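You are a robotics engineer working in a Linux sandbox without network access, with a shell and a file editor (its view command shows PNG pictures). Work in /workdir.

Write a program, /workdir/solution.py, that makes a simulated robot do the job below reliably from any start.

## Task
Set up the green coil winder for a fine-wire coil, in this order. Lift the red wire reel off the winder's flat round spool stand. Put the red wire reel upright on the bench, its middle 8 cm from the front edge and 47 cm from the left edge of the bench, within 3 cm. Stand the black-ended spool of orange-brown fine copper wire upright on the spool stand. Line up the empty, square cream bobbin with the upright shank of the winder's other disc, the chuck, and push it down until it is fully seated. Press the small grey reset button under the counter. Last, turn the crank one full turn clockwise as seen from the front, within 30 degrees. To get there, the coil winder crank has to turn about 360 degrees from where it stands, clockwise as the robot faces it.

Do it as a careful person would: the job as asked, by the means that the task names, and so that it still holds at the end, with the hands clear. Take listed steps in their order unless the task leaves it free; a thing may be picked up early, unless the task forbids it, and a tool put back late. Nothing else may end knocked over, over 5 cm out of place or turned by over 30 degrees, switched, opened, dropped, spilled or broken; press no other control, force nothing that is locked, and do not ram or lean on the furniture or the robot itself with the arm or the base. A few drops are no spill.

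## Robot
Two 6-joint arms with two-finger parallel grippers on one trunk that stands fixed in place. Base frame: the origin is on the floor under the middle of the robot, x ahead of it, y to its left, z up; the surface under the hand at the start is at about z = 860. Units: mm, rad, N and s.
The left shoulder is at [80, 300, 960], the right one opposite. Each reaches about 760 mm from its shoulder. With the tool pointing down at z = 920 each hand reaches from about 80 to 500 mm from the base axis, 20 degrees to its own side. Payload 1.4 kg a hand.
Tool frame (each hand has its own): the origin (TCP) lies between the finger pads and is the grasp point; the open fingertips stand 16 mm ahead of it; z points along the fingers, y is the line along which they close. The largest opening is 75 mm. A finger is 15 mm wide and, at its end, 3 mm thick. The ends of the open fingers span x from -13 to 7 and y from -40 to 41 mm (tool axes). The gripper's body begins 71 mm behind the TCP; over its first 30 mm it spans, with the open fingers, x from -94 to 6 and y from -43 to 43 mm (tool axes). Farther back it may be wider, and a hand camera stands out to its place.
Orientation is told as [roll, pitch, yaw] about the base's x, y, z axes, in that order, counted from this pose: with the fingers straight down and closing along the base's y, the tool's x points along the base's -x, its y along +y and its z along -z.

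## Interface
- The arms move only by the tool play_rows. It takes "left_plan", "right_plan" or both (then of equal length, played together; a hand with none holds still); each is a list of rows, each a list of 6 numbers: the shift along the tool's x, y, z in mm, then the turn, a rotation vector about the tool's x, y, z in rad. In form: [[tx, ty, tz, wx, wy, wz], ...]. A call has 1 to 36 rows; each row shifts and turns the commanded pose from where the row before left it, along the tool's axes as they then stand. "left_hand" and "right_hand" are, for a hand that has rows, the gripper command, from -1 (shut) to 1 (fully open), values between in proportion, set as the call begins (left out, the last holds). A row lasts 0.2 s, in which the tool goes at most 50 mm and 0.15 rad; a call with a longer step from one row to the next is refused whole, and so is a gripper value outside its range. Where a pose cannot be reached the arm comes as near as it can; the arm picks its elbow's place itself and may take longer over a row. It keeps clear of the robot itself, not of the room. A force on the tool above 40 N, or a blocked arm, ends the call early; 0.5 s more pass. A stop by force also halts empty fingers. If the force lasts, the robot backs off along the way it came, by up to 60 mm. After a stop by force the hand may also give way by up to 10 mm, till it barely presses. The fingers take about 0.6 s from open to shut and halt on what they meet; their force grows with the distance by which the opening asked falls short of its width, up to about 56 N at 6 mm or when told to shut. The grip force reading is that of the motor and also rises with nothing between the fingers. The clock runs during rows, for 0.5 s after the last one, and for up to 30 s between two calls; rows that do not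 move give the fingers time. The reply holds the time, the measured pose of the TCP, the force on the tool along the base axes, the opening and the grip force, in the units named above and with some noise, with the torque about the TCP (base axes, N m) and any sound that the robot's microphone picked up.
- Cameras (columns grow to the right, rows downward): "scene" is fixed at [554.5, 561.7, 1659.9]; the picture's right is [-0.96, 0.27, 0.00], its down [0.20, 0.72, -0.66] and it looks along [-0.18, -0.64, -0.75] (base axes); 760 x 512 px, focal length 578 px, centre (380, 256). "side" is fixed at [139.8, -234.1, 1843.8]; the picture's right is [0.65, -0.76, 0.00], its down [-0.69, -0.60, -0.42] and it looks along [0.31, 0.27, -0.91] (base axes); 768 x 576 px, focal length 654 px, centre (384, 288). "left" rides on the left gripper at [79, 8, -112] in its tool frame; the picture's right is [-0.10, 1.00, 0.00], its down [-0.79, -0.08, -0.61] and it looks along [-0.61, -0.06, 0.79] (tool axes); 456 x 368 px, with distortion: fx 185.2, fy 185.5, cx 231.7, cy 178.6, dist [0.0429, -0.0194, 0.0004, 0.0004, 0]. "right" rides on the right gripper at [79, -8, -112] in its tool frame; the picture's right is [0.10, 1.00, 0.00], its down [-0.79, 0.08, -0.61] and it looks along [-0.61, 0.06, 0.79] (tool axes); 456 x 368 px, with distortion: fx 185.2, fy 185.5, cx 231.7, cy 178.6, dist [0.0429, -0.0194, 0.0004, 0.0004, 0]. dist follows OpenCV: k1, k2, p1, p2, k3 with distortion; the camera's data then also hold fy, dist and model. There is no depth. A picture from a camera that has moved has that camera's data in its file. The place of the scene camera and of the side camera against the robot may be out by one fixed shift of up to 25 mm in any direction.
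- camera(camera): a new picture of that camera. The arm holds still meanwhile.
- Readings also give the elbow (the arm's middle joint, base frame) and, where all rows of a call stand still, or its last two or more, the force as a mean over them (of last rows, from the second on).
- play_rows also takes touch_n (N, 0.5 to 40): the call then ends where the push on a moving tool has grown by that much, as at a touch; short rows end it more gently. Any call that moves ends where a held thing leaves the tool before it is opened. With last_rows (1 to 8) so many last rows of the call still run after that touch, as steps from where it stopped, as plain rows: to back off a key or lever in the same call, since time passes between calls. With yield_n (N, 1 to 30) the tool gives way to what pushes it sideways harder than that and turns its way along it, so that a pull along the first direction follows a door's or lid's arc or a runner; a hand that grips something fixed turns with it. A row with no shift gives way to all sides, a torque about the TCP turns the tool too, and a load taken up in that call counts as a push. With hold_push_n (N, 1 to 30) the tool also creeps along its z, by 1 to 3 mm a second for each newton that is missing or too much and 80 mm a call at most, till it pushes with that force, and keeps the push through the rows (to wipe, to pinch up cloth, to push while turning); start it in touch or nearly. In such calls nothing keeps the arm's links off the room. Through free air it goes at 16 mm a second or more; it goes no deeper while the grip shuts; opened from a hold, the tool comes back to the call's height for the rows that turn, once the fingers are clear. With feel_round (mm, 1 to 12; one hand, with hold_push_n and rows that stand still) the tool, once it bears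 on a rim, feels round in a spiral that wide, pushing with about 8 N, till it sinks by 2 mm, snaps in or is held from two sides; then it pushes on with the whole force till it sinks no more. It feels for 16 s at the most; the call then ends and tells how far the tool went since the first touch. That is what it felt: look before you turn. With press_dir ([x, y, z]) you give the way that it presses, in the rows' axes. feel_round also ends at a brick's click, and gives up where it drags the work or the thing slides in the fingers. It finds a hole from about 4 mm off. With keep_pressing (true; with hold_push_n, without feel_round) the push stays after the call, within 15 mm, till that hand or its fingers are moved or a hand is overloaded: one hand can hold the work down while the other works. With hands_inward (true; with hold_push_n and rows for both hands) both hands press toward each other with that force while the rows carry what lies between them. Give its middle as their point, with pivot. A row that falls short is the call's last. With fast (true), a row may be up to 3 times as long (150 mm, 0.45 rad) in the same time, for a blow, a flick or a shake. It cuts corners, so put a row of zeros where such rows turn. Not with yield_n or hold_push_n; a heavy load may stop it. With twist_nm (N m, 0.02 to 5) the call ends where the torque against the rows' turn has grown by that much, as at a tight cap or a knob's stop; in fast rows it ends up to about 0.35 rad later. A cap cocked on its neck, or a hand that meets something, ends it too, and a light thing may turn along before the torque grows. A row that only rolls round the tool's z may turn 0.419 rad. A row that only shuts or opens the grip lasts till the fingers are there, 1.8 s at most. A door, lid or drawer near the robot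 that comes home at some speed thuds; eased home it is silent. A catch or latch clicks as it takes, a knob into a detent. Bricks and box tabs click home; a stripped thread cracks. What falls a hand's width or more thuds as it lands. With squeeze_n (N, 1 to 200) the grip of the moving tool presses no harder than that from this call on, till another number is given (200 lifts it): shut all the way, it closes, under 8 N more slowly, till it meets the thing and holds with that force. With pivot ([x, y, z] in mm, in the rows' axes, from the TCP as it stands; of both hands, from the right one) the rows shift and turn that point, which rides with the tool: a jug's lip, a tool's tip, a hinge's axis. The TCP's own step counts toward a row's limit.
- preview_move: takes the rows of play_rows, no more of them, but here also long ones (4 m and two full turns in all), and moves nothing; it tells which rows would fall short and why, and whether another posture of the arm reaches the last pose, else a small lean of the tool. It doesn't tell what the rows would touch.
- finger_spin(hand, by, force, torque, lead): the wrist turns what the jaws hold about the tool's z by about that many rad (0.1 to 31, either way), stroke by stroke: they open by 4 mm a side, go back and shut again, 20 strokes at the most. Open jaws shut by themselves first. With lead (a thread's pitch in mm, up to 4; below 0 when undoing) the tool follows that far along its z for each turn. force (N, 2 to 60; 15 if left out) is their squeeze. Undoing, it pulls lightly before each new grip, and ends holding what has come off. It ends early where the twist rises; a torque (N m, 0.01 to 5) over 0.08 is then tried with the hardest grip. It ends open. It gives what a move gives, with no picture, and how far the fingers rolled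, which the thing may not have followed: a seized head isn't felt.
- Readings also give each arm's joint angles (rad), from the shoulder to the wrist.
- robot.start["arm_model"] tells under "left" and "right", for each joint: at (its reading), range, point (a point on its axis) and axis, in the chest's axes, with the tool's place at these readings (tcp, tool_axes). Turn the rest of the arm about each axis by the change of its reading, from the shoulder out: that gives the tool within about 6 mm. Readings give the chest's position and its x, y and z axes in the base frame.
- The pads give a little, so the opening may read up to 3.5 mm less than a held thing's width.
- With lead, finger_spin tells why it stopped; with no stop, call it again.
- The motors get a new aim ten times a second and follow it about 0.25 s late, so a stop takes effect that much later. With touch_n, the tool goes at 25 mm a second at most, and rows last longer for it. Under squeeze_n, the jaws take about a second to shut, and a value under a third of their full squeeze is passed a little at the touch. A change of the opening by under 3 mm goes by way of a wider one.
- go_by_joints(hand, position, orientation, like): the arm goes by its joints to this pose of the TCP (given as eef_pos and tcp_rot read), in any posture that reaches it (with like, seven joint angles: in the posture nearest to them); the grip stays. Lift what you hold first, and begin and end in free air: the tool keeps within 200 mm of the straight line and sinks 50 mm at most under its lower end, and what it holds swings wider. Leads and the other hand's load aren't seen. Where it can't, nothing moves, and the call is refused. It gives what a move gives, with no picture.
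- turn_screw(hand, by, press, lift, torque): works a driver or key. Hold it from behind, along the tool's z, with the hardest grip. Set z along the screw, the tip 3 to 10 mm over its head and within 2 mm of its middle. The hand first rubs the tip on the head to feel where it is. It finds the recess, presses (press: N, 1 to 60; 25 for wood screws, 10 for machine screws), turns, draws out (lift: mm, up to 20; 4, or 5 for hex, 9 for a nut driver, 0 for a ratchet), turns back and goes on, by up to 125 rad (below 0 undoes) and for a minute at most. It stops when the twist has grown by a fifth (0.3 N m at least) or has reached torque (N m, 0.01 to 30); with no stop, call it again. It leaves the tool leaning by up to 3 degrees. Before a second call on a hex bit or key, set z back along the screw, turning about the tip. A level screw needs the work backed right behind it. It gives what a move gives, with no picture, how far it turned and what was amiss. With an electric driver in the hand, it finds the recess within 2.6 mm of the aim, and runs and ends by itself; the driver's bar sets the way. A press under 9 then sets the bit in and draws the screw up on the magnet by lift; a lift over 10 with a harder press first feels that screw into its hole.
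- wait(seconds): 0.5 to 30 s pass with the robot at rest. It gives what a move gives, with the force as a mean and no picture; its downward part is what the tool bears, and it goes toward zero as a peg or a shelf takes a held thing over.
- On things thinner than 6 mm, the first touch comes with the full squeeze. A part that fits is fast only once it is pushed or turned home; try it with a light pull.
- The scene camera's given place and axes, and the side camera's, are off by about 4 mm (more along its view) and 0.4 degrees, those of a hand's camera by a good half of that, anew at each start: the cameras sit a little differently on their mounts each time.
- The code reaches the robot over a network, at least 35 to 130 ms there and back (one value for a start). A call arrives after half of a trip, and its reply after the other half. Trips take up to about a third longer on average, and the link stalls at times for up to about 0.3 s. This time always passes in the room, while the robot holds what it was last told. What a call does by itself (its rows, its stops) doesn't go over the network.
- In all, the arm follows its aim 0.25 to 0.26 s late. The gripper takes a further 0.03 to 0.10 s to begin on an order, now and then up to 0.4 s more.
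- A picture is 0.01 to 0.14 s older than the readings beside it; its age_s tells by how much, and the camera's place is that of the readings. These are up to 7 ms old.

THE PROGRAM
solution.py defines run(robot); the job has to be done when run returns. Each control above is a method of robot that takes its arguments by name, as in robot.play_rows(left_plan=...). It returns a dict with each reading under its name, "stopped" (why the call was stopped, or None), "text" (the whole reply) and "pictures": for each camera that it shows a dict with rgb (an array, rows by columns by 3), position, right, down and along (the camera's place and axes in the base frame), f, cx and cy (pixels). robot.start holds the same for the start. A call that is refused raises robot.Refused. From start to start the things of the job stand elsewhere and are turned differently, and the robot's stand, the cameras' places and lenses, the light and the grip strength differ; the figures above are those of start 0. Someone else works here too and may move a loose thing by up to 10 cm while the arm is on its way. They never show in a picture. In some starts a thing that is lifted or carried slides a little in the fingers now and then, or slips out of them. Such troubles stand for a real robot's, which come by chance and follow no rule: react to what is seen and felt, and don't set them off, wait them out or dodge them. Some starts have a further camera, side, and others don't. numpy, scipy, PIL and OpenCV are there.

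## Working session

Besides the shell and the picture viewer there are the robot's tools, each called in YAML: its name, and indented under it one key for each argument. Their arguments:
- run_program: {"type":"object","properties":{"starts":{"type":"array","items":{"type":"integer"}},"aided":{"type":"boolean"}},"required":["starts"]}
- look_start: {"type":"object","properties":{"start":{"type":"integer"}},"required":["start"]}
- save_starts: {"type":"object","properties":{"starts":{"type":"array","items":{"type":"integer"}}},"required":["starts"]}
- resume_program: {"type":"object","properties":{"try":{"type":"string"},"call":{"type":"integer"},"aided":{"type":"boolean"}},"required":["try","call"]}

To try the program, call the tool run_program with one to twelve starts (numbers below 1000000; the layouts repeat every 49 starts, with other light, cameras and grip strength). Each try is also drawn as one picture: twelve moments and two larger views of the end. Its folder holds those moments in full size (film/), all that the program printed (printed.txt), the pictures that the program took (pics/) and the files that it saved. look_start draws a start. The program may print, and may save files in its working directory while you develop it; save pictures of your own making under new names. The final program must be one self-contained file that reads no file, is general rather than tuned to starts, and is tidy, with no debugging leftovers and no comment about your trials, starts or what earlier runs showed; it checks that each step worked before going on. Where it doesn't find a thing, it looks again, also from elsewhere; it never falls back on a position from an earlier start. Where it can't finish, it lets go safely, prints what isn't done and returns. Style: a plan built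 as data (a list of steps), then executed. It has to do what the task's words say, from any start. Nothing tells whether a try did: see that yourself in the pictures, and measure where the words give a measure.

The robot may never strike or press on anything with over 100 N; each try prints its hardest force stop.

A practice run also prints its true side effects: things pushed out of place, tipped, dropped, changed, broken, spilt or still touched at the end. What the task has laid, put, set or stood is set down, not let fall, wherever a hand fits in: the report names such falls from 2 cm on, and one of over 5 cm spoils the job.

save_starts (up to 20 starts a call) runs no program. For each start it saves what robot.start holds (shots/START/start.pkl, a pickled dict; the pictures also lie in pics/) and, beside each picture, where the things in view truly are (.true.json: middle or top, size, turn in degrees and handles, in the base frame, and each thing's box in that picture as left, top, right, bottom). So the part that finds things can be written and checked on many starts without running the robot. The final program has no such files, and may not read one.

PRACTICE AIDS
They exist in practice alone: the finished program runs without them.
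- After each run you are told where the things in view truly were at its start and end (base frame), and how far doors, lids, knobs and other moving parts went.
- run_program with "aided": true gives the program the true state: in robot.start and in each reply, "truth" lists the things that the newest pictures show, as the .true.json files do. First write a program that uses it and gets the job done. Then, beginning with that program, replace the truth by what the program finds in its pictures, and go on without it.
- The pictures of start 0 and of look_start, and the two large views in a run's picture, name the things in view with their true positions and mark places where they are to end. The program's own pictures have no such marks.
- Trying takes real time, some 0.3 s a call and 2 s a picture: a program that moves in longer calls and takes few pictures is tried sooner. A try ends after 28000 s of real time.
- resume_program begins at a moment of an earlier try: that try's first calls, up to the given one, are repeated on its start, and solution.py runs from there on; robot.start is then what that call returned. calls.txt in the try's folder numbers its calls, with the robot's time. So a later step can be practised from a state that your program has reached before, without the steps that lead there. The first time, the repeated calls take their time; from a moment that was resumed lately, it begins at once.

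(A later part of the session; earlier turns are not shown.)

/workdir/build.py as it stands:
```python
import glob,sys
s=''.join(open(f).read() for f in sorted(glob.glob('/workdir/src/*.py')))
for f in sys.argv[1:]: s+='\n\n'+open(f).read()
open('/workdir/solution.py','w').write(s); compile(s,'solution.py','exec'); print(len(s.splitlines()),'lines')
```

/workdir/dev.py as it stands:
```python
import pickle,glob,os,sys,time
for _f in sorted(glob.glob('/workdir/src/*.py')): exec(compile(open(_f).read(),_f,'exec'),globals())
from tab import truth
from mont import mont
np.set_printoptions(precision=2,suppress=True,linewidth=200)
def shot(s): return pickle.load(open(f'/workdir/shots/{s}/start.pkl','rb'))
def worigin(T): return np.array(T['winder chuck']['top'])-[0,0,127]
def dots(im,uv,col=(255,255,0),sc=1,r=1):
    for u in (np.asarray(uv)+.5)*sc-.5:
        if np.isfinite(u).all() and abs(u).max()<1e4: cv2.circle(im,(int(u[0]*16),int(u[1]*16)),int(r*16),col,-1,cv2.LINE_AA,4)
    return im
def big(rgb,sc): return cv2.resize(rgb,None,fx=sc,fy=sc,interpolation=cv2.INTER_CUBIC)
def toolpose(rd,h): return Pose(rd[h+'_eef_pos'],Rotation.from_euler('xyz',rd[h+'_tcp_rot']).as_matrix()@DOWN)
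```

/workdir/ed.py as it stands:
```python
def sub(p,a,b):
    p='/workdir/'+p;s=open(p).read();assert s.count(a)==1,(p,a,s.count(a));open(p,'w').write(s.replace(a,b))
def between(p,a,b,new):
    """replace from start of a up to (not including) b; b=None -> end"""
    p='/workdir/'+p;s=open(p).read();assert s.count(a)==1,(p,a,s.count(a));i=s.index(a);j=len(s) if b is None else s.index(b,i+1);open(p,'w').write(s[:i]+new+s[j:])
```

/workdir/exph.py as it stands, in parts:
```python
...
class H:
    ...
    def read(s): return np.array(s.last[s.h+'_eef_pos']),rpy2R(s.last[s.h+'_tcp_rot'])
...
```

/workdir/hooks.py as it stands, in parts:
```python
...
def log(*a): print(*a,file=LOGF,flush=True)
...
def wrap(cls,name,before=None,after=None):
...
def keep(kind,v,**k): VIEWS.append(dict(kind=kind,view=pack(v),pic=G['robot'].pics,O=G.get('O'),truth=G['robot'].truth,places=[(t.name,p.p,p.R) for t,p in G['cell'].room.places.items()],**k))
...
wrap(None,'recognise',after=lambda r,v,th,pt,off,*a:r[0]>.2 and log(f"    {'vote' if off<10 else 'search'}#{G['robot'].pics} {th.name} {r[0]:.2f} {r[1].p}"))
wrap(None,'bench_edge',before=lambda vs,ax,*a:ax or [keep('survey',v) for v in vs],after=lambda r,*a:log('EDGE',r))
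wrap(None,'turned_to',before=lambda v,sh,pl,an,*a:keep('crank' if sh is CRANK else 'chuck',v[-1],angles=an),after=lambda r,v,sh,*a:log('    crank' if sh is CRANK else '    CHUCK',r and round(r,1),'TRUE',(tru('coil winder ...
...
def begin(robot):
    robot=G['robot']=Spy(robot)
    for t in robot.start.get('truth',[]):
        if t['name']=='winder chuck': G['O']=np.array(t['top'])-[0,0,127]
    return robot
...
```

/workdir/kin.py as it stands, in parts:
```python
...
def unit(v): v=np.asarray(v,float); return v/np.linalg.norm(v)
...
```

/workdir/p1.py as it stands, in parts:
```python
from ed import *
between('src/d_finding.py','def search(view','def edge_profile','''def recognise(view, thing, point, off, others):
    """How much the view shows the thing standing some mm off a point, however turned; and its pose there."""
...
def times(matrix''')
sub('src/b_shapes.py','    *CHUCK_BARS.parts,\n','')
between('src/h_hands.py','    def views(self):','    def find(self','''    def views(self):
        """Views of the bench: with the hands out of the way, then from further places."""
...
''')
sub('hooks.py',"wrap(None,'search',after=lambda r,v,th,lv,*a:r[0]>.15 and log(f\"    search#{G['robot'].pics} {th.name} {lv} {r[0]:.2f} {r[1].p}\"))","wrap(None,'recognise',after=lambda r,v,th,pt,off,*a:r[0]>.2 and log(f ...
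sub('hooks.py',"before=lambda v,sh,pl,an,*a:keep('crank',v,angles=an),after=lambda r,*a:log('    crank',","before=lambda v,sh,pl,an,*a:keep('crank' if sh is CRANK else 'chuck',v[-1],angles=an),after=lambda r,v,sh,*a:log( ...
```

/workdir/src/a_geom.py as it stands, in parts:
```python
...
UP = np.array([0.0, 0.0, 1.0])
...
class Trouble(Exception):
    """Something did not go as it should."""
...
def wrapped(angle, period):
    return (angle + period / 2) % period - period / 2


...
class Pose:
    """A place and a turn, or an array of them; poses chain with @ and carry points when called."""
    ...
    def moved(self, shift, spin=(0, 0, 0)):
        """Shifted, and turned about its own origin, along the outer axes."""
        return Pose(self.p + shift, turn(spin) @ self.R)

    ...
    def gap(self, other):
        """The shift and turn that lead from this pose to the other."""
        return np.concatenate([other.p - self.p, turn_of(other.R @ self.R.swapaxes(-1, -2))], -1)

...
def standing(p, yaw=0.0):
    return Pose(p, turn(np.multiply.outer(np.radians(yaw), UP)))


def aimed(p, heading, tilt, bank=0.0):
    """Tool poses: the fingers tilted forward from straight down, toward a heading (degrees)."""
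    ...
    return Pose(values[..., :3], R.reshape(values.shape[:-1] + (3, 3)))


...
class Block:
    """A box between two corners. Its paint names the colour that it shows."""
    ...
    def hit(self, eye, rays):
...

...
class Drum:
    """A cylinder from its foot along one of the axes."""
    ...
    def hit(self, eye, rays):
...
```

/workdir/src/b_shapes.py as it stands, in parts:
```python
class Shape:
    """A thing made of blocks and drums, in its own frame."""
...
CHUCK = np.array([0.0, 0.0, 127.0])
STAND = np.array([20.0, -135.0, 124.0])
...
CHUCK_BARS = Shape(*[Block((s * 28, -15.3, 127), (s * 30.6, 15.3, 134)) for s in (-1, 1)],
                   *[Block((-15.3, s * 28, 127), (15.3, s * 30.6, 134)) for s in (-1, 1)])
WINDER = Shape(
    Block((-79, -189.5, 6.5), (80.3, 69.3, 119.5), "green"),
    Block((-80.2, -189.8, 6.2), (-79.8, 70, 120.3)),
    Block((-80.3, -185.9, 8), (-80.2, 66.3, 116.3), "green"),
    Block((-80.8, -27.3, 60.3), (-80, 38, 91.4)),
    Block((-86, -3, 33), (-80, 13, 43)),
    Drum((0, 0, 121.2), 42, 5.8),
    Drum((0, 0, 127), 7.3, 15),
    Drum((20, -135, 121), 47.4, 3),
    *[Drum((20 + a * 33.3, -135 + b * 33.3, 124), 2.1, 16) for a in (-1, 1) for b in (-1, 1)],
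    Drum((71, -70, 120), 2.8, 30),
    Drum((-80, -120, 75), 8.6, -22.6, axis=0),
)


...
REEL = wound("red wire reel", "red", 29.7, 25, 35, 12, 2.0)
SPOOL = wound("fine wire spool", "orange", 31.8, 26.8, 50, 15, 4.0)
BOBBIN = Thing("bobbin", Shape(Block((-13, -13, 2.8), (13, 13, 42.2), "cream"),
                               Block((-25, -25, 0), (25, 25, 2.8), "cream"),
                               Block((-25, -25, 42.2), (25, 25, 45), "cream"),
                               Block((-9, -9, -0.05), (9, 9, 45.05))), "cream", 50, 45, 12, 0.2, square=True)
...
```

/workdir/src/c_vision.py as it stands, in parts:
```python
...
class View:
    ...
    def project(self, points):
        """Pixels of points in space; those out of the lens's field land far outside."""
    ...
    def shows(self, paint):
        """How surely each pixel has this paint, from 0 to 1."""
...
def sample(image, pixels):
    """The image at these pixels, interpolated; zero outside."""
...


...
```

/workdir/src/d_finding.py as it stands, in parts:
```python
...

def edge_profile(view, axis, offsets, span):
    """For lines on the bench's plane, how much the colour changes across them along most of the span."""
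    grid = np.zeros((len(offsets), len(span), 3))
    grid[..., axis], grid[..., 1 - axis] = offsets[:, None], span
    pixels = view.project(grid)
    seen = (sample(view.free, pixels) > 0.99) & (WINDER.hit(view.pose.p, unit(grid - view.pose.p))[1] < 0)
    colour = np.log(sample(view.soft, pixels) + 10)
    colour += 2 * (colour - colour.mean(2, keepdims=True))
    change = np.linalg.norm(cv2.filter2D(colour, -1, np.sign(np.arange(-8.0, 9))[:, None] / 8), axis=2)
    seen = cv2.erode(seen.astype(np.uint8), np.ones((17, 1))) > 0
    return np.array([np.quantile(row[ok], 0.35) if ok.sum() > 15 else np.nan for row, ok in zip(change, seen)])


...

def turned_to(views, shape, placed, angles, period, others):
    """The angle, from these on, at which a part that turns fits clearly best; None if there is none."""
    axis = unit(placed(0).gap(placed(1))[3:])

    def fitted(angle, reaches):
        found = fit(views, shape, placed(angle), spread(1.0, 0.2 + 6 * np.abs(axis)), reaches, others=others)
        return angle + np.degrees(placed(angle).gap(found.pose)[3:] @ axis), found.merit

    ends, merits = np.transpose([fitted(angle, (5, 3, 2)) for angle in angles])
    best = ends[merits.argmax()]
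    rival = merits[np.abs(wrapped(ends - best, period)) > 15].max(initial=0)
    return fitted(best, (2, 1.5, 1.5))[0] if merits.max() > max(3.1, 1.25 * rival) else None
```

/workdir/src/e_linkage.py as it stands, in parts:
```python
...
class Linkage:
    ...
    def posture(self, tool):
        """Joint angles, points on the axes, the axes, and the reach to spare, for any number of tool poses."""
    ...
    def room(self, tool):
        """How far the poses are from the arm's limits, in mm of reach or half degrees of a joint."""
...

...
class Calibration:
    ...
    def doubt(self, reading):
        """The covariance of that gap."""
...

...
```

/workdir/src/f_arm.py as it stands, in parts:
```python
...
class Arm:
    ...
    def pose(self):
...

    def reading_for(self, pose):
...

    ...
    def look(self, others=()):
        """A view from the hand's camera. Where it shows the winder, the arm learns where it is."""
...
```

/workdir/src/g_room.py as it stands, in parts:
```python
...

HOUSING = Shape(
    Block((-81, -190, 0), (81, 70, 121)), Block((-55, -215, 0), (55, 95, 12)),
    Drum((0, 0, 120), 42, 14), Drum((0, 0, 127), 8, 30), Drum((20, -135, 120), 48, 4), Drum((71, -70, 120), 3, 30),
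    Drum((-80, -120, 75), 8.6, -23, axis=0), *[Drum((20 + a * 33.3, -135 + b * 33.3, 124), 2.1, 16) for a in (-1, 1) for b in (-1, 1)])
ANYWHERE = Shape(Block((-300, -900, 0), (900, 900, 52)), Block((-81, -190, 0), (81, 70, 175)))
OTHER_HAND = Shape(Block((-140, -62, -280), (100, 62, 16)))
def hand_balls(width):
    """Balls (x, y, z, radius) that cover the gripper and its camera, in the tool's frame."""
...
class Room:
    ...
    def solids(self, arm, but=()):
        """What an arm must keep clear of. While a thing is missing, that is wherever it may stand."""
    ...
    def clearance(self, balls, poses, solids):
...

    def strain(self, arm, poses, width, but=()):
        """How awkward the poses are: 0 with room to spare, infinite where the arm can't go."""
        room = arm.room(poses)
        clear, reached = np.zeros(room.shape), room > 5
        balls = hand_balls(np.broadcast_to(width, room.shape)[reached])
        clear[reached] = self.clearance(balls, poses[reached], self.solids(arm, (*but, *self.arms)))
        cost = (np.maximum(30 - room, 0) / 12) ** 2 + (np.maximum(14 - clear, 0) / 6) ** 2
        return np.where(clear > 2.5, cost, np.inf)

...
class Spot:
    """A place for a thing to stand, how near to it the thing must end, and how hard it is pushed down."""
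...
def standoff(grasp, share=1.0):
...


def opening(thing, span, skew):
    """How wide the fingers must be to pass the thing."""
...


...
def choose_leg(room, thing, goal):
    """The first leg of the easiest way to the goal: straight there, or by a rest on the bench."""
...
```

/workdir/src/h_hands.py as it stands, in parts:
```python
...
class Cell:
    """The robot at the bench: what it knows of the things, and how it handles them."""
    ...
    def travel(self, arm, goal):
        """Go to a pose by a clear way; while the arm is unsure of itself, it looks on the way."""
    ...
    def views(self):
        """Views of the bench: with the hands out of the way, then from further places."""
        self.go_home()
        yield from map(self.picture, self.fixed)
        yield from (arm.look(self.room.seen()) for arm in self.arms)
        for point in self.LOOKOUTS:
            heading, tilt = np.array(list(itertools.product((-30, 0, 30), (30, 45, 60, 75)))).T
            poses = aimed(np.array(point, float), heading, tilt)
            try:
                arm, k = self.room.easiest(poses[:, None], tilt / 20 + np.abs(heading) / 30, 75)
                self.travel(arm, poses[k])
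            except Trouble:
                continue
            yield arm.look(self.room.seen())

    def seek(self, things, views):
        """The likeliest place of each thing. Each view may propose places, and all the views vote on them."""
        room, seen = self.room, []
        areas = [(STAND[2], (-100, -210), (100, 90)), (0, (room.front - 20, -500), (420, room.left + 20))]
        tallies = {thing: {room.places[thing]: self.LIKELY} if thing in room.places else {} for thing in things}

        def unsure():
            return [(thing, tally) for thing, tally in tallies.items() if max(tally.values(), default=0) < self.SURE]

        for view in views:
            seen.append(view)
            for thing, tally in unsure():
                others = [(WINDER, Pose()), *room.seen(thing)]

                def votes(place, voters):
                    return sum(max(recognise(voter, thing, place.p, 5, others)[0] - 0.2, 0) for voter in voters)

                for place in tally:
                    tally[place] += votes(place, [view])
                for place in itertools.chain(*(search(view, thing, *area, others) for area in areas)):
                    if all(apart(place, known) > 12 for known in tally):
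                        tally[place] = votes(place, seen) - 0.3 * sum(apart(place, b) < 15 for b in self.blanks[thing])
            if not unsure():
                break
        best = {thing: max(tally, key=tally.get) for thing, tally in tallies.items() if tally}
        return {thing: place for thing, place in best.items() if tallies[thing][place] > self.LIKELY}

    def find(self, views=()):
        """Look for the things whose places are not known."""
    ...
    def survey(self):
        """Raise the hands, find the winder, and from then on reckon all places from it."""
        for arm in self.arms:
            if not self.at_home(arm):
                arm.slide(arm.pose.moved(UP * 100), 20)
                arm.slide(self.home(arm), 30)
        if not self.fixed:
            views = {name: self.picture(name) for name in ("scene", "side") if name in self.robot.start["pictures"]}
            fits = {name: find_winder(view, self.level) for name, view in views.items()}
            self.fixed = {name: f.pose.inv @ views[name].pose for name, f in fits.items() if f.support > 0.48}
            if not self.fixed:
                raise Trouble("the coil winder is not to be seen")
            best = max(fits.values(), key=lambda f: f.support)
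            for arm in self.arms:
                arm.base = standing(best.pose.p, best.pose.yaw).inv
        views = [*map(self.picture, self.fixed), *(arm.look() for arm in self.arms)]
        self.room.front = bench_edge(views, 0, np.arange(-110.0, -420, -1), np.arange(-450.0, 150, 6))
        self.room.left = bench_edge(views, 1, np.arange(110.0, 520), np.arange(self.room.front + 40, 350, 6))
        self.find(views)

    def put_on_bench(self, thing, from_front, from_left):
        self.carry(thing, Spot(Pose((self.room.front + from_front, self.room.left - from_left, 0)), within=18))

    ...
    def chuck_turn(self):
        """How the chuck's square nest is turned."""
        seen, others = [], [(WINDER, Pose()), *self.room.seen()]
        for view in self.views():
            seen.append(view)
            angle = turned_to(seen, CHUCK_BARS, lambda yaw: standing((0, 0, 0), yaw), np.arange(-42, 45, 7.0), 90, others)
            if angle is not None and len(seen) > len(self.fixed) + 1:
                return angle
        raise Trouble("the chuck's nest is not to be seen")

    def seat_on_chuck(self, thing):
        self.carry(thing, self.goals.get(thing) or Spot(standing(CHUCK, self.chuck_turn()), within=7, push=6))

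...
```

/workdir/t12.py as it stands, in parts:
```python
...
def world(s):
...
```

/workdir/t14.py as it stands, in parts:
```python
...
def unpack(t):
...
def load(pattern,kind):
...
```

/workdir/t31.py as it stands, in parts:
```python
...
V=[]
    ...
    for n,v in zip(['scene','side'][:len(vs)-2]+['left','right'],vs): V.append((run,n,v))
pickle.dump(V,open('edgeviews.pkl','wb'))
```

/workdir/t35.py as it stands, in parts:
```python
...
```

```bash
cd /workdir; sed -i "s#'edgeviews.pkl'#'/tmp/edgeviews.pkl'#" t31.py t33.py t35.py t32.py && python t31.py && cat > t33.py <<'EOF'
from t14 import *
V=pickle.load(open('/tmp/edgeviews.pkl','rb'))
def prof(view, axis, offsets, span):
    grid = np.zeros((len(offsets), len(span), 3))
    grid[..., axis], grid[..., 1 - axis] = offsets[:, None], span
    pixels = view.project(grid)
    seen = (sample(view.free, pixels) > 0.99) & (WINDER.hit(view.pose.p, unit(grid - view.pose.p))[1] < 0)
    colour = np.log(sample(view.soft, pixels) + 10)
    colour += 2 * (colour - colour.mean(2, keepdims=True))
    change = cv2.filter2D(colour, -1, np.sign(np.arange(-8.0, 9))[:, None] / 8)
    seen = cv2.erode(seen.astype(np.uint8), np.ones((17, 1))) > 0
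    out=[]
    for row,ok in zip(change,seen):
        if ok.sum()<=15: out.append([np.nan]*3);continue
        m=np.median(row[ok],axis=0)
        out.append([np.linalg.norm(m),np.quantile(row[ok]@unit(m),.35),np.quantile(row[ok]@unit(m),.25)])
    return np.array(out)
P=[]
for run,n,t in V:
    v=unpack(t);P.append((run,n,prof(v,0,np.arange(-110.,-420,-1),np.arange(-450.,150,6)),prof(v,1,np.arange(110.,520),np.arange(-170.,350,6))))
pickle.dump(P,open('edges.pkl','wb'))
EOF
python t33.py; cat > t30.py <<'EOF'
import pickle,numpy as np,collections
P=pickle.load(open('edges.pkl','rb'))
for m,thr in ((0,.25),(1,.15),(1,.2),(2,.12),(2,.15)):
  print('m',m,'thr',thr)
  for ax,off,true in ((2,np.arange(-110.,-420,-1),-210),(3,np.arange(110.,520),220)):
    for n in ('scene','side','left','right'):
        E=[]
        for p in P:
            if p[1]!=n: continue
            c=np.nan_to_num(p[ax][:,m]);k=np.flatnonzero(c>thr)
            E.append(np.nan if not len(k) else off[k[0]+c[k[0]:k[0]+9].argmax()]-true)
        E=np.array(E);print('  ',true,n,len(E),'none',np.isnan(E).sum(),'good',(abs(E)<=10).sum(),'bad',E[abs(E)>10].astype(int).tolist())
EOF
python t30.py
```

```text
m 0 thr 0.25
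   -210 scene 74 none 2 good 70 bad [83, 91]
   -210 side 65 none 0 good 57 bad [60, 60, 66, -164, 94, 81, -189, -17]
   -210 left 25 none 0 good 25 bad []
   -210 right 25 none 1 good 23 bad [-55]
   220 scene 74 none 10 good 60 bad [134, -98, -97, -100]
   220 side 65 none 11 good 44 bad [-30, -23, -20, -102, 29, -101, -43, -97, -99, -102]
   220 left 25 none 0 good 21 bad [-101, -96, -85, -92]
   220 right 25 none 23 good 0 bad [-38, -88]
m 1 thr 0.15
   -210 scene 74 none 4 good 69 bad [-170]
   -210 side 65 none 1 good 55 bad [62, 59, -133, -165, -74, 92, 74, 20, -18]
   -210 left 25 none 0 good 25 bad []
   -210 right 25 none 1 good 23 bad [-12]
   220 scene 74 none 24 good 46 bad [-96, 19, 249, 38]
   220 side 65 none 13 good 47 bad [200, -17, -101, -15, -35]
   220 left 25 none 0 good 21 bad [-104, -94, -102, -95]
   220 right 25 none 24 good 0 bad [-13]
m 1 thr 0.2
   -210 scene 74 none 5 good 66 bad [-161, -170, -162]
   -210 side 65 none 2 good 54 bad [62, 59, -137, -165, -77, 92, 74, -192, -18]
   -210 left 25 none 0 good 24 bad [-26]
   -210 right 25 none 2 good 23 bad []
   220 scene 74 none 28 good 43 bad [-96, 19, 42]
   220 side 65 none 17 good 44 bad [-17, 24, -101, -15]
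   220 left 25 none 0 good 23 bad [-94, -95]
   220 right 25 none 25 good 0 bad []
m 2 thr 0.12
   -210 scene 74 none 9 good 59 bad [-26, -163, -197, -171, 64, -182]
   -210 side 65 none 5 good 51 bad [61, -135, 64, -164, -76, 61, -200, 72, -28]
   -210 left 25 none 0 good 25 bad []
   -210 right 25 none 1 good 23 bad [-12]
   220 scene 74 none 36 good 33 bad [264, -16, 15, 40, 264]
   220 side 65 none 18 good 40 bad [-17, -101, 35, 24, -17, 41, 38]
   220 left 25 none 0 good 24 bad [-96]
   220 right 25 none 24 good 0 bad [-15]
m 2 thr 0.15
   -210 scene 74 none 11 good 57 bad [-163, -197, -171, -163, -182, -192]
   -210 side 65 none 6 good 51 bad [61, -137, -57, -164, -77, -200, 72, -200]
   -210 left 25 none 0 good 25 bad []
   -210 right 25 none 1 good 23 bad [-12]
   220 scene 74 none 37 good 31 bad [264, -16, 15, 40, 271, 76]
   220 side 65 none 18 good 40 bad [-17, -101, 35, 24, -17, 41, 38]
   220 left 25 none 0 good 25 bad []
   220 right 25 none 25 good 0 bad []
```

```bash
cd /workdir && cat > t33.py <<'EOF'
from t14 import *
V=pickle.load(open('/tmp/edgeviews.pkl','rb'))
def prof(view, axis, offsets, span):
    grid = np.zeros((len(offsets), len(span), 3))
    grid[..., axis], grid[..., 1 - axis] = offsets[:, None], span
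    pixels = view.project(grid)
    seen = (sample(view.free, pixels) > 0.99) & (HOUSING.hit(view.pose.p, unit(grid - view.pose.p))[1] < 0)
    colour = np.log(sample(view.soft, pixels) + 10)
    colour += 2 * (colour - colour.mean(2, keepdims=True))
    change = np.linalg.norm(cv2.filter2D(colour, -1, np.sign(np.arange(-8.0, 9))[:, None] / 8),axis=2)
    ok2 = cv2.erode(seen.astype(np.uint8), np.ones((17, 1))) > 0
    out=[]
    for k,(row,ok) in enumerate(zip(change,ok2)):
        if ok.sum()<=15: out.append([np.nan]*4);continue
        wood=np.median(colour[:k+1][seen[:k+1]],axis=0)
        out.append([np.quantile(row[ok],.35)]+[np.quantile(np.linalg.norm(colour[k:k+w][seen[k:k+w]]-wood,axis=1),q) for w,q in ((60,.25),(60,.35),(100,.25))])
    return np.array(out)
P=[]
for run,n,t in V:
    v=unpack(t);P.append((run,n,prof(v,0,np.arange(-110.,-420,-1),np.arange(-450.,150,6)),prof(v,1,np.arange(110.,520),np.arange(-170.,350,6))))
pickle.dump(P,open('edges.pkl','wb'))
EOF
python t33.py; cat > t30.py <<'EOF'
import pickle,numpy as np,collections
P=pickle.load(open('edges.pkl','rb'))
for m,thr,t2 in ((1,.2,0),(1,.2,.25),(2,.2,.3),(3,.2,.25),(3,.17,.3)):
  print('m',m,'thr',thr,t2)
  for ax,off,true in ((2,np.arange(-110.,-420,-1),-210),(3,np.arange(110.,520),220)):
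    for n in ('scene','side','left','right'):
        E=[]
        for p in P:
            if p[1]!=n: continue
            c=np.nan_to_num(p[ax][:,0]);k=np.flatnonzero((c>thr)&(p[ax][:,m]>t2))
            E.append(np.nan if not len(k) else off[k[0]+c[k[0]:k[0]+9].argmax()]-true)
        E=np.array(E);print('  ',true,n,len(E),'none',np.isnan(E).sum(),'good',(abs(E)<=10).sum(),'bad',E[abs(E)>10].astype(int).tolist())
EOF
python t30.py
```

```text
m 1 thr 0.2 0
   -210 scene 74 none 0 good 73 bad [91]
   -210 side 65 none 0 good 55 bad [60, 59, 84, 65, 57, 92, 94, 87, 76, -17]
   -210 left 25 none 0 good 24 bad [-27]
   -210 right 25 none 1 good 23 bad [-56]
   220 scene 74 none 6 good 67 bad [-96]
   220 side 65 none 3 good 49 bad [-16, -97, -38, -95, -103, -101, -92, -38, -97, -62, -95, -98, -98]
   220 left 25 none 0 good 22 bad [-96, -99, -92]
   220 right 25 none 22 good 0 bad [-53, -52, -45]
m 1 thr 0.2 0.25
   -210 scene 74 none 0 good 71 bad [91, -23, -23]
   -210 side 65 none 1 good 53 bad [60, 54, 84, 65, 57, 94, 87, -27, -27, -17, -27]
   -210 left 25 none 0 good 24 bad [-27]
   -210 right 25 none 1 good 23 bad [-56]
   220 scene 74 none 6 good 67 bad [-96]
   220 side 65 none 6 good 50 bad [-16, -38, -95, -103, -101, -92, -38, -97, -62]
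   220 left 25 none 0 good 22 bad [-96, -99, -92]
   220 right 25 none 22 good 0 bad [-53, -52, -45]
m 2 thr 0.2 0.3
   -210 scene 74 none 0 good 71 bad [91, -22, -23]
   -210 side 65 none 0 good 56 bad [60, 58, 84, 65, 57, 92, 94, 87, -17]
   -210 left 25 none 0 good 24 bad [-27]
   -210 right 25 none 1 good 23 bad [-56]
   220 scene 74 none 6 good 67 bad [-96]
   220 side 65 none 6 good 50 bad [-16, -38, -95, -103, -101, -92, -38, -97, -62]
   220 left 25 none 0 good 22 bad [-96, -99, -92]
   220 right 25 none 22 good 0 bad [-53, -52, -45]
m 3 thr 0.2 0.25
   -210 scene 74 none 0 good 73 bad [91]
   -210 side 65 none 0 good 56 bad [60, 59, 84, 65, 57, 92, 94, 87, -17]
   -210 left 25 none 0 good 24 bad [-27]
   -210 right 25 none 1 good 23 bad [-56]
   220 scene 74 none 6 good 67 bad [-96]
   220 side 65 none 6 good 50 bad [-16, -38, -95, -103, -101, -92, -38, -97, -62]
   220 left 25 none 0 good 22 bad [-96, -99, -92]
   220 right 25 none 22 good 0 bad [-53, -52, -45]
m 3 thr 0.17 0.3
   -210 scene 74 none 0 good 71 bad [84, 86, 91]
   -210 side 65 none 0 good 55 bad [60, 33, 59, 84, 65, 71, 92, 94, 87, -17]
   -210 left 25 none 0 good 25 bad []
   -210 right 25 none 1 good 23 bad [-12]
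   220 scene 74 none 6 good 67 bad [-96]
   220 side 65 none 5 good 50 bad [-20, -38, -101, -103, -101, -92, -38, -97, -92, -104]
   220 left 25 none 0 good 23 bad [-97, -94]
   220 right 25 none 21 good 0 bad [-53, -52, -101, -45]
```

```bash
cd /workdir && cat > t33.py <<'EOF'
from t14 import *
import collections
V=pickle.load(open('/tmp/edgeviews.pkl','rb'))
def prof(view, axis, offsets, span):
    grid = np.zeros((len(offsets), len(span), 3))
    grid[..., axis], grid[..., 1 - axis] = offsets[:, None], span
    pixels = view.project(grid)
    seen = (sample(view.free, pixels) > 0.99) & (HOUSING.hit(view.pose.p, unit(grid - view.pose.p))[1] < 0)
    colour = np.log(sample(view.soft, pixels) + 10)
    colour += 2 * (colour - colour.mean(2, keepdims=True))
    change = np.linalg.norm(cv2.filter2D(colour, -1, np.sign(np.arange(-8.0, 9))[:, None] / 8),axis=2)
    ok = cv2.erode(seen.astype(np.uint8), np.ones((17, 1))) > 0
    area=np.abs(np.linalg.det(np.stack(np.gradient(pixels,axis=(0,1)),-1)))/6
    return change,ok*np.minimum(area,1)*6
G=collections.defaultdict(list)
for run,n,t in V:
    if n=='right' and run.endswith('t3'): continue
    v=unpack(t);G[run].append((prof(v,0,np.arange(-110.,-420,-1),np.arange(-450.,150,6)),prof(v,1,np.arange(110.,520),np.arange(-170.,350,6))))
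def wq(c,w,q):
    o=np.argsort(c,axis=1);c,w=np.take_along_axis(c,o,1),np.take_along_axis(w,o,1).cumsum(1)
    return c[np.arange(len(c)),(w>=q*w[:,-1:]).argmax(1)]
for q,dil in ((.35,1),(.35,5),(.25,5),(.5,1)):
  print(q,dil)
  for ax,off,true in ((0,np.arange(-110.,-420,-1),-210),(1,np.arange(110.,520),220)):
    for kind in 's0':
        T=[];F=[];W=[];N=[]
        for run,ps in G.items():
            if run[0]!=kind: continue
            c=np.hstack([cv2.dilate(p[ax][0],np.ones((dil,1))) for p in ps]);w=np.hstack([p[ax][1] for p in ps]);p=wq(c,w,q);W.append(w.sum(1)[abs(off-true)<3].min())
            T.append(p[abs(off-true)<9].max());inside=(abs(off)<abs(true)-14)&(w.sum(1)>40);F.append(p[inside].max());N.append(run)
        T,F,W=map(np.array,(T,F,W));print('  ',true,kind,'true low',np.sort(T)[:5],'false high',np.sort(F)[-5:],'w',np.sort(W)[:6].round(),np.median(W).round(), N[T.argmin()],N[F.argmax()])
EOF
python t33.py
```

```text
0.35 1
   -210 s true low [0.12 0.23 0.25 0.26 0.27] false high [0.14 0.15 0.16 0.16 0.17] w [113. 153. 156. 158. 167. 180.] 341.0 s5 s4
   -210 0 true low [0.24 0.24 0.25 0.3  0.3 ] false high [0.1  0.1  0.1  0.11 0.11] w [289. 289. 309. 311. 364. 371.] 471.0 015_start23 018_start58
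   220 s true low [0.23 0.3  0.37 0.39 0.4 ] false high [0.16 0.16 0.19 0.21 0.26] w [ 35.  60.  93. 111. 128. 130.] 250.0 s10 s17
   220 0 true low [0.39 0.4  0.4  0.43 0.45] false high [0.08 0.09 0.1  0.15 0.17] w [ 46.  47. 115. 116. 117. 118.] 284.0 019_start79 021_start3
0.35 5
   -210 s true low [0.18 0.29 0.32 0.32 0.33] false high [0.18 0.18 0.21 0.21 0.27] w [113. 153. 156. 158. 167. 180.] 341.0 s5 s24
   -210 0 true low [0.32 0.32 0.33 0.35 0.36] false high [0.12 0.12 0.12 0.12 0.13] w [289. 289. 309. 311. 364. 371.] 471.0 020_start1 014_start5
   220 s true low [0.24 0.36 0.41 0.46 0.49] false high [0.22 0.24 0.24 0.32 0.39] w [ 35.  60.  93. 111. 128. 130.] 250.0 s10 s17
   220 0 true low [0.43 0.43 0.44 0.49 0.5 ] false high [0.11 0.12 0.12 0.24 0.25] w [ 46.  47. 115. 116. 117. 118.] 284.0 021_start79 021_start3
0.25 5
   -210 s true low [0.09 0.17 0.18 0.2  0.21] false high [0.14 0.14 0.15 0.16 0.16] w [113. 153. 156. 158. 167. 180.] 341.0 s5 s15
   -210 0 true low [0.28 0.28 0.29 0.3  0.32] false high [0.1  0.1  0.1  0.1  0.11] w [289. 289. 309. 311. 364. 371.] 471.0 020_start1 014_start5
   220 s true low [0.22 0.28 0.29 0.31 0.31] false high [0.14 0.15 0.16 0.2  0.21] w [ 35.  60.  93. 111. 128. 130.] 250.0 s10 s17
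   220 0 true low [0.36 0.37 0.4  0.4  0.43] false high [0.07 0.07 0.08 0.14 0.15] w [ 46.  47. 115. 116. 117. 118.] 284.0 015_start19 021_start3
0.5 1
   -210 s true low [0.3  0.3  0.36 0.38 0.38] false high [0.22 0.24 0.27 0.31 0.34] w [113. 153. 156. 158. 167. 180.] 341.0 s25 s37
   -210 0 true low [0.34 0.34 0.37 0.37 0.38] false high [0.12 0.12 0.12 0.13 0.13] w [289. 289. 309. 311. 364. 371.] 471.0 020_start1 018_start58
   220 s true low [0.37 0.46 0.46 0.53 0.53] false high [0.38 0.42 0.48 0.49 0.51] w [ 35.  60.  93. 111. 128. 130.] 250.0 s10 s35
   220 0 true low [0.44 0.45 0.45 0.52 0.53] false high [0.22 0.22 0.3  0.36 0.38] w [ 46.  47. 115. 116. 117. 118.] 284.0 019_start79 021_start3
```

```bash
cd /workdir && cat > p3.py <<'EOF'
from ed import *
between('src/d_finding.py','def edge_profile','def turned_to','''def colour_changes(view, axis, offsets, span):
    """How much the colour changes across lines on the bench's plane, piece by piece, and how well each piece shows."""
    grid = np.zeros((len(offsets), len(span), 3))
    grid[..., axis], grid[..., 1 - axis] = offsets[:, None], span
    pixels = view.project(grid)
    seen = (sample(view.free, pixels) > 0.99) & (HOUSING.hit(view.pose.p, unit(grid - view.pose.p))[1] < 0)
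    colour = np.log(sample(view.soft, pixels) + 10)
    colour += 2 * (colour - colour.mean(2, keepdims=True))
    change = np.linalg.norm(cv2.filter2D(colour, -1, np.sign(np.arange(-8.0, 9))[:, None] / 8), axis=2)
    area = np.abs(np.linalg.det(np.stack(np.gradient(pixels, axis=(0, 1)), -1)))
    return cv2.dilate(change, np.ones((5, 1))), cv2.erode(seen.astype(np.uint8), np.ones((17, 1))) * np.minimum(area, 6)


def bench_edge(views, axis, offsets, span):
    """The first line on the way out where the colour changes along most of its length; None if it shows too poorly."""
    change, weight = map(np.hstack, zip(*(colour_changes(view, axis, offsets, span) for view in views)))
    order = np.argsort(change, axis=1)
    change, weight = np.take_along_axis(change, order, 1), np.take_along_axis(weight, order, 1).cumsum(1)
    low = change[np.arange(len(change)), (weight >= weight[:, -1:] / 4).argmax(1)]
    first = np.argmax(low > 0.2)
    if low[first] <= 0.2 or weight[first, -1] < 80:
        return None
    return np.average(offsets[first:first + 16], weights=low[first:first + 16] ** 4)


''')
s=open('/workdir/src/g_room.py').read()
i=s.index('HOUSING = Shape(');j=s.index('ANYWHERE =')
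h=s[i:j];open('/workdir/src/g_room.py','w').write(s[:i]+s[j:])
sub('src/b_shapes.py','''    Drum((0, 0, 121.2), 42, 5.8),
    Drum((0, 0, 127), 7.3, 15),
    Drum((20, -135, 121), 47.4, 3),
    *[Drum((20 + a * 33.3, -135 + b * 33.3, 124), 2.1, 16) for a in (-1, 1) for b in (-1, 1)],
    Drum((71, -70, 120), 2.8, 30),
    Drum((-80, -120, 75), 8.6, -22.6, axis=0),
)
''','''    Drum((0, 0, 121.2), 42, 5.8),
    Drum((0, 0, 127), 7.3, 15),
    *FITTINGS,
)
HOUSING = Shape(Block((-81, -190, 0), (81, 70, 121)), Block((-55, -215, 0), (55, 95, 12)),
                Drum((0, 0, 120), 42, 14), Drum((0, 0, 127), 8, 30), *FITTINGS)
''')
sub('src/b_shapes.py','WINDER = Shape(\n','''FITTINGS = (Drum((20, -135, 121), 47.4, 3), Drum((71, -70, 120), 2.8, 30), Drum((-80, -120, 75), 8.6, -22.6, axis=0),
            *[Drum((20 + a * 33.3, -135 + b * 33.3, 124), 2.1, 16) for a in (-1, 1) for b in (-1, 1)])
WINDER = Shape(
''')
sub('src/h_hands.py','''        yield from (arm.look(self.room.seen()) for arm in self.arms)
        for point''','''        yield from (view for arm in self.looks() if (view := arm.look(self.room.seen())).aligned)

    def looks(self):
        """Each arm as it stands, then one at each lookout."""
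        yield from self.arms
        for point''')
sub('src/h_hands.py','''                continue
            yield arm.look(self.room.seen())
''','''                continue
            yield arm
''')
between('src/h_hands.py','        views = [*map(self.picture','    def put_on_bench','''        room, seen, front, left = self.room, [], None, None
        for view in self.views():
            seen.append(view)
            if len(seen) > len(self.fixed):
                front = bench_edge(seen, 0, np.arange(-110.0, -420, -1), np.arange(-450.0, 150, 6))
                left = front and bench_edge(seen, 1, np.arange(110.0, 520), np.arange(front + 40, 350, 6))
            if left:
                room.front, room.left = front, left
                return self.find(seen)
        raise Trouble("an edge of the bench is not to be seen")

''')
sub('hooks.py',"before=lambda vs,ax,*a:ax or [keep('survey',v) for v in vs],after=lambda r,*a:log('EDGE',r))","after=lambda r,vs,ax,*a:(log('EDGE',r,len(vs)),ax and r and [keep('survey',v) for v in vs]))")
EOF
python p3.py && cat > t33.py <<'EOF'
from t14 import *
import collections
V=pickle.load(open('/tmp/edgeviews.pkl','rb'))
G=collections.defaultdict(list)
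for run,n,t in V:
    if not(n=='right' and run.endswith('t3')): G[run].append(t)
for kind in '0s':
  o=[]
  for run,ts in G.items():
    if run[0]!=kind: continue
    vs=[unpack(t) for t in ts];line=''
    for k in ([len(vs)] if kind=='s' else [len(vs)-1+run.endswith('t3'),len(vs)]):
        f=bench_edge(vs[:k],0,np.arange(-110.,-420,-1),np.arange(-450.,150,6));l=f and bench_edge(vs[:k],1,np.arange(110.,520),np.arange(f+40,350,6))
        line+=f' {f and round(f+210)},{l and round(l-220)}'
    o.append(run[-6*(kind=='0'):].strip('start')+':'+line)
  print(' |'.join(o))
EOF
python t33.py
```

```text
0: -3,1 -5,1 |5: -4,0 -1,-1 |1: -1,0 -2,0 |11: -2,-1 -3,-1 |19: 0,-2 -2,-2 |23: 0,0 -4,0 |26: -3,0 -4,0 |3: -1,None -1,None |58: 2,-2 -2,-2 |68: -2,-1 -2,-1 |77: -1,-3 0,-3 |79: -5,-1 -4,-1 |81: 3,4 -2,4 |88: -1,-2 -2,-2 |96: -1,0 -3,0 |68: -2,-1 -2,-1 |79: -6,-1 -4,-1 |88: 0,-2 -2,-2 |1: -1,0 -2,0 |3: -2,None -2,None |68: -2,-1 -2,-1 |77: -1,-3 -3,-3 |79: -6,-1 -4,-1 |85: -3,1 -2,1 |88: -1,-2 0,-2
0: -4,0 |1: -1,-1 |2: 3,0 |3: -1,None |4: -4,-1 |5: None,None |6: 2,1 |7: 1,-3 |8: 0,-1 |9: 3,-2 |10: -2,0 |11: 0,-1 |12: None,None |13: 1,-2 |14: 4,-4 |15: -1,1 |16: -1,0 |17: -1,0 |18: -5,-1 |19: -165,-2 |20: 3,-3 |21: 1,-1 |22: -5,-2 |23: 1,0 |24: 1,1 |25: 1,1 |26: -1,1 |27: -7,0 |28: -1,-2 |29: 0,0 |30: 1,-1 |31: -4,-4 |32: -2,1 |33: 2,-1 |34: 1,0 |35: 2,-8 |36: 1,0 |37: 1,1 |38: -4,0 |39: -1,0 |40: 0,-2 |41: 2,-2 |42: -3,-2 |43: 1,1 |44: 0,-6 |45: -3,-3 |46: 2,-1 |47: -1,-2 |48: -1,-1
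```

```bash
cd /workdir && cat > p4.py <<'EOF'
from ed import *
between('src/h_hands.py','        room, seen, front, left = self.room','    def put_on_bench','''        for seen in self.evidence():
            front = bench_edge(seen, 0, np.arange(-110.0, -420, -1), np.arange(-450.0, 150, 6))
            left = front and bench_edge(seen, 1, np.arange(110.0, 520), np.arange(front + 40, 350, 6))
            if left:
                self.room.front, self.room.left = front, left
                return self.find(seen)
        raise Trouble("an edge of the bench is not to be seen")

''')
between('src/h_hands.py','        seen, others = [], [(WINDER','    def seat_on_chuck','''        others = [(WINDER, Pose()), *self.room.seen()]
        for seen in self.evidence():
            angle = turned_to(seen, CHUCK_BARS, lambda yaw: standing((0, 0, 0), yaw), np.arange(-42, 45, 7.0), 90, others)
            if angle is not None:
                return angle
        raise Trouble("the chuck's nest is not to be seen")

''')
sub('src/h_hands.py','''    def seek(self''','''    def evidence(self):
        """A growing list of views, from when the hands have given two."""
        seen = []
        for view in self.views():
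            seen.append(view)
            if len(seen) >= len(self.fixed) + 2:
                yield seen

    def seek(self''')
EOF
python p4.py; cat > t36.py <<'EOF'
from t12 import *
room,O=world(36);room.places[REEL]=Pose((-130,-250,0));room.places[SPOOL]=Pose(STAND)
pl=room.places[BOBBIN];print(pl.p,pl.yaw)
for arm in room.arms:
  res=[]
  for name,(x,y,z,span) in dict(top=(0,0,33,50),top8=(0,0,41,50),wl=(-7.3,17,53,16),wr=(-7.3,-17,53,16),short=(-20,0,41,50),wls=(-15,17,50,16),wrs=(-15,-17,50,16)).items():
    for tilt in range(30,91,5):
      for head in np.arange(-90,91,4.):
        sk=wrapped(head-pl.yaw,90)
        if abs(sk)>(24 if span==50 else 12): continue
        g=standing(pl.p,head)@aimed(np.array([x,y,z],float),0,tilt)
        w=opening(BOBBIN,span,sk)
        ps=[standoff(g,s) for s in (0,.4,1)]+[g.moved(UP*28)]
        rm=min(arm.room(p) for p in ps);cl=[room.clearance(hand_balls(w if k<3 else span),p,room.solids(arm,[BOBBIN,*room.arms])) for k,p in enumerate(ps)]
        res.append((min(rm/2,min(cl)),name,tilt,head,round(sk),round(rm),np.round(cl)))
  res.sort(key=lambda r:-r[0]);seen=set()
  for r in res:
    if r[1] not in seen: seen.add(r[1]);print(arm.hand,r[1:])
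EOF
python t36.py | sed 's/np.float64//g'
```

```text
[134.  68.   0.] 53.99999999999999
left ('wls', 65, (-34.0), 2, 15, array([ 8., 15., 26., 16.]))
left ('wl', 65, (-34.0), 2, 7, array([ 5., 11., 24., 16.]))
left ('short', 65, (-58.0), -22, -13, array([-5.,  2., 25.,  6.]))
left ('top', 65, (-54.0), -18, -16, array([-11.,  -8.,   5.,  -3.]))
left ('top8', 65, (-54.0), -18, -18, array([-11.,  -8.,   5.,  -3.]))
left ('wrs', 70, (-46.0), -10, 29, array([-12.,  -3.,  12.,  -5.]))
left ('wr', 65, (-46.0), -10, 7, array([-13.,  -8.,   5.,  -6.]))
right ('wrs', 80, (-26.0), 10, -48, array([-28., -19., -11., -19.]))
right ('wr', 80, (-26.0), 10, -52, array([-29., -22., -13., -21.]))
right ('short', 70, (74.0), 20, -61, array([-27., -33., -33., -19.]))
right ('top', 75, (-22.0), 14, -67, array([-33., -33., -22., -24.]))
right ('top8', 75, (-22.0), 14, -68, array([-28., -33., -21., -24.]))
right ('wl', 85, (-26.0), 10, -73, array([-37., -29., -17.,  -9.]))
right ('wls', 80, (-26.0), 10, -80, array([-28., -18.,  -3.,  -0.]))
```

```bash
cd /workdir && cat >> hooks.py <<'EOF'
def _dump(room,th,goal):
    pickle.dump(dict(arms=[(a.calibration.mean,a.calibration.covariance,a.calibration.angles,a.base.p,a.base.R,a.fingers.p,a.reading.p,a.reading.R) for a in room.arms],places=[(t.name,p.p,p.R) for t,p in room.places.items()],start={k:v for k,v in G['robot'].start.items() if k!='truth'}),open(f'leg_{th.name[:4]}.pkl','wb'))
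wrap(None,'choose_leg',before=lambda room,th,goal:th in room.places and _dump(room,th,goal))
EOF
cat > e12.py <<'EOF'
def run(robot):
    robot=begin(robot);cell=Cell(robot);cell.survey()
    try: choose_leg(cell.room,BOBBIN,Spot(Pose(CHUCK)))
    except Trouble as e: print(e)
    arm=cell.arms[0]
    for p,h,t in (((-40,170,140),-30,60),((30,170,110),-34,65)):
        g=aimed(np.array(p,float),h,t);print(arm.room(g));cell.travel(arm,g);arm.look(cell.room.seen());arm.look(cell.room.seen())
    g=standing((134,68,0),-34)@aimed(np.array([-7.3,17,53]),0,65);print('room',arm.room(g),'doubt',arm.doubt(g),arm.calibration.gap(arm.reading_for(g)))
    try: print(choose_leg(cell.room,BOBBIN,Spot(Pose(CHUCK))).cost)
    except Trouble as e: print(e)
    print(arm.link.lengths,np.degrees(arm.link.low),np.degrees(arm.link.high),np.degrees(arm.link.posture(arm.reading_for(g))[0]),arm.link.posture(arm.reading_for(g))[3])
EOF
python build.py hooks.py e12.py
```

```text
1658 lines
```

run_program:
  starts: [85]
  aided: true

```text
start 85: the program ran to its end; ended at 53 s after 18 calls; force stops 0; side effects: none; picture: runs/022_start85/film.png
truly, at the start (base frame, mm): insulated wire reel middle [586.0, -153.0, 1001.0], turned 124.0 degrees; fine copper wire spool middle [456.0, -42.0, 885.0], turned 92.0 degrees; winder spool stand top [610.0, -155.0, 984.0], turned -90.0 degrees; coil bobbin middle [724.0, 48.0, 882.0], turned 54.0 degrees; winder chuck top [590.0, -20.0, 987.0], turned -90.0 degrees; coil winder reset button middle [507.0, -15.0, 898.0], slid to -0.0 (shut 0.0, open 3.0); coil winder crank middle [475.0, -140.0, 899.0], turned to -0.0 degrees (shut 0.0, open 360.0); new field coil middle [529.0, -470.0, 876.0], turned -90.0 degrees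; winding bench left drawer middle [584.0, -300.0, 743.0], slid to 0.0 (shut 0.0, open 386.0); varnish tin middle [689.0, -470.0, 890.0], turned -90.0 degrees; coil winder spindle middle [590.0, -20.0, 986.0], turned to 0.0 degrees (shut 0.0, open 360.0); varnish brush middle [629.0, -580.0, 867.0], turned -170.0 degrees
truly, at the end (base frame, mm): insulated wire reel middle [586.0, -153.0, 1001.0], turned 124.0 degrees; fine copper wire spool middle [456.0, -42.0, 885.0], turned 92.0 degrees; winder spool stand top [610.0, -155.0, 984.0], turned -90.0 degrees; coil bobbin middle [724.0, 48.0, 882.0], turned 54.0 degrees; winder chuck top [590.0, -20.0, 987.0], turned -90.0 degrees; coil winder reset button middle [507.0, -15.0, 898.0], slid to -0.0 (shut 0.0, open 3.0); coil winder crank middle [475.0, -140.0, 899.0], turned to -0.0 degrees (shut 0.0, open 360.0); coil winder spindle middle [590.0, -20.0, 986.0], turned to 0.0 degrees (shut 0.0, open 360.0); new field coil middle [529.0, -470.0, 876.0], turned -90.0 degrees; winding bench left drawer middle [584.0, -300.0, 743.0], slid to 0.0 (shut 0.0, open 386.0)
truly, parts that move: coil winder reset button slides from 0 (shut) to 3 (open) mm: -0 at the start, -0 to -0 on the way, -0 at the end; coil winder crank turns from 0 (shut) to 360 (open) degrees: -0 at the start, -0 to -0 on the way, -0 at the end; winding bench left drawer slides from 0 (shut) to 386 (open) mm: 0 at the start, 0 to 0 on the way, 0 at the end; coil winder spindle turns from 0 (shut) to 360 (open) degrees: 0 at the start, 0 to 0 on the way, 0 at the end
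no hand can carry the bobbin to its place
140.86339319785725
109.95457988543757
room 4.779588389904802 doubt 4.785230056565722 [-9.5  3.  11.1  0.  -0.   0. ]
no hand can carry the bobbin to its place
[ 20.  264.  252.2  74. ] [-173.  -178.   -11.8  -74.2  -88.  -118. ] [148.   28.  161.2 101.8  88.  118. ] [-16.1 -18.3  14.9  29.8 -16.5   7.8] 4.374030563865347
```

```bash
cd /workdir && python - <<'EOF'
from ed import *
sub('src/g_room.py','np.zeros(room.shape), room > 5','np.zeros(room.shape), room > 2')
sub('src/h_hands.py','within=7, push=6','within=10, push=6')
EOF
python build.py hooks.py
```

```text
1645 lines
```

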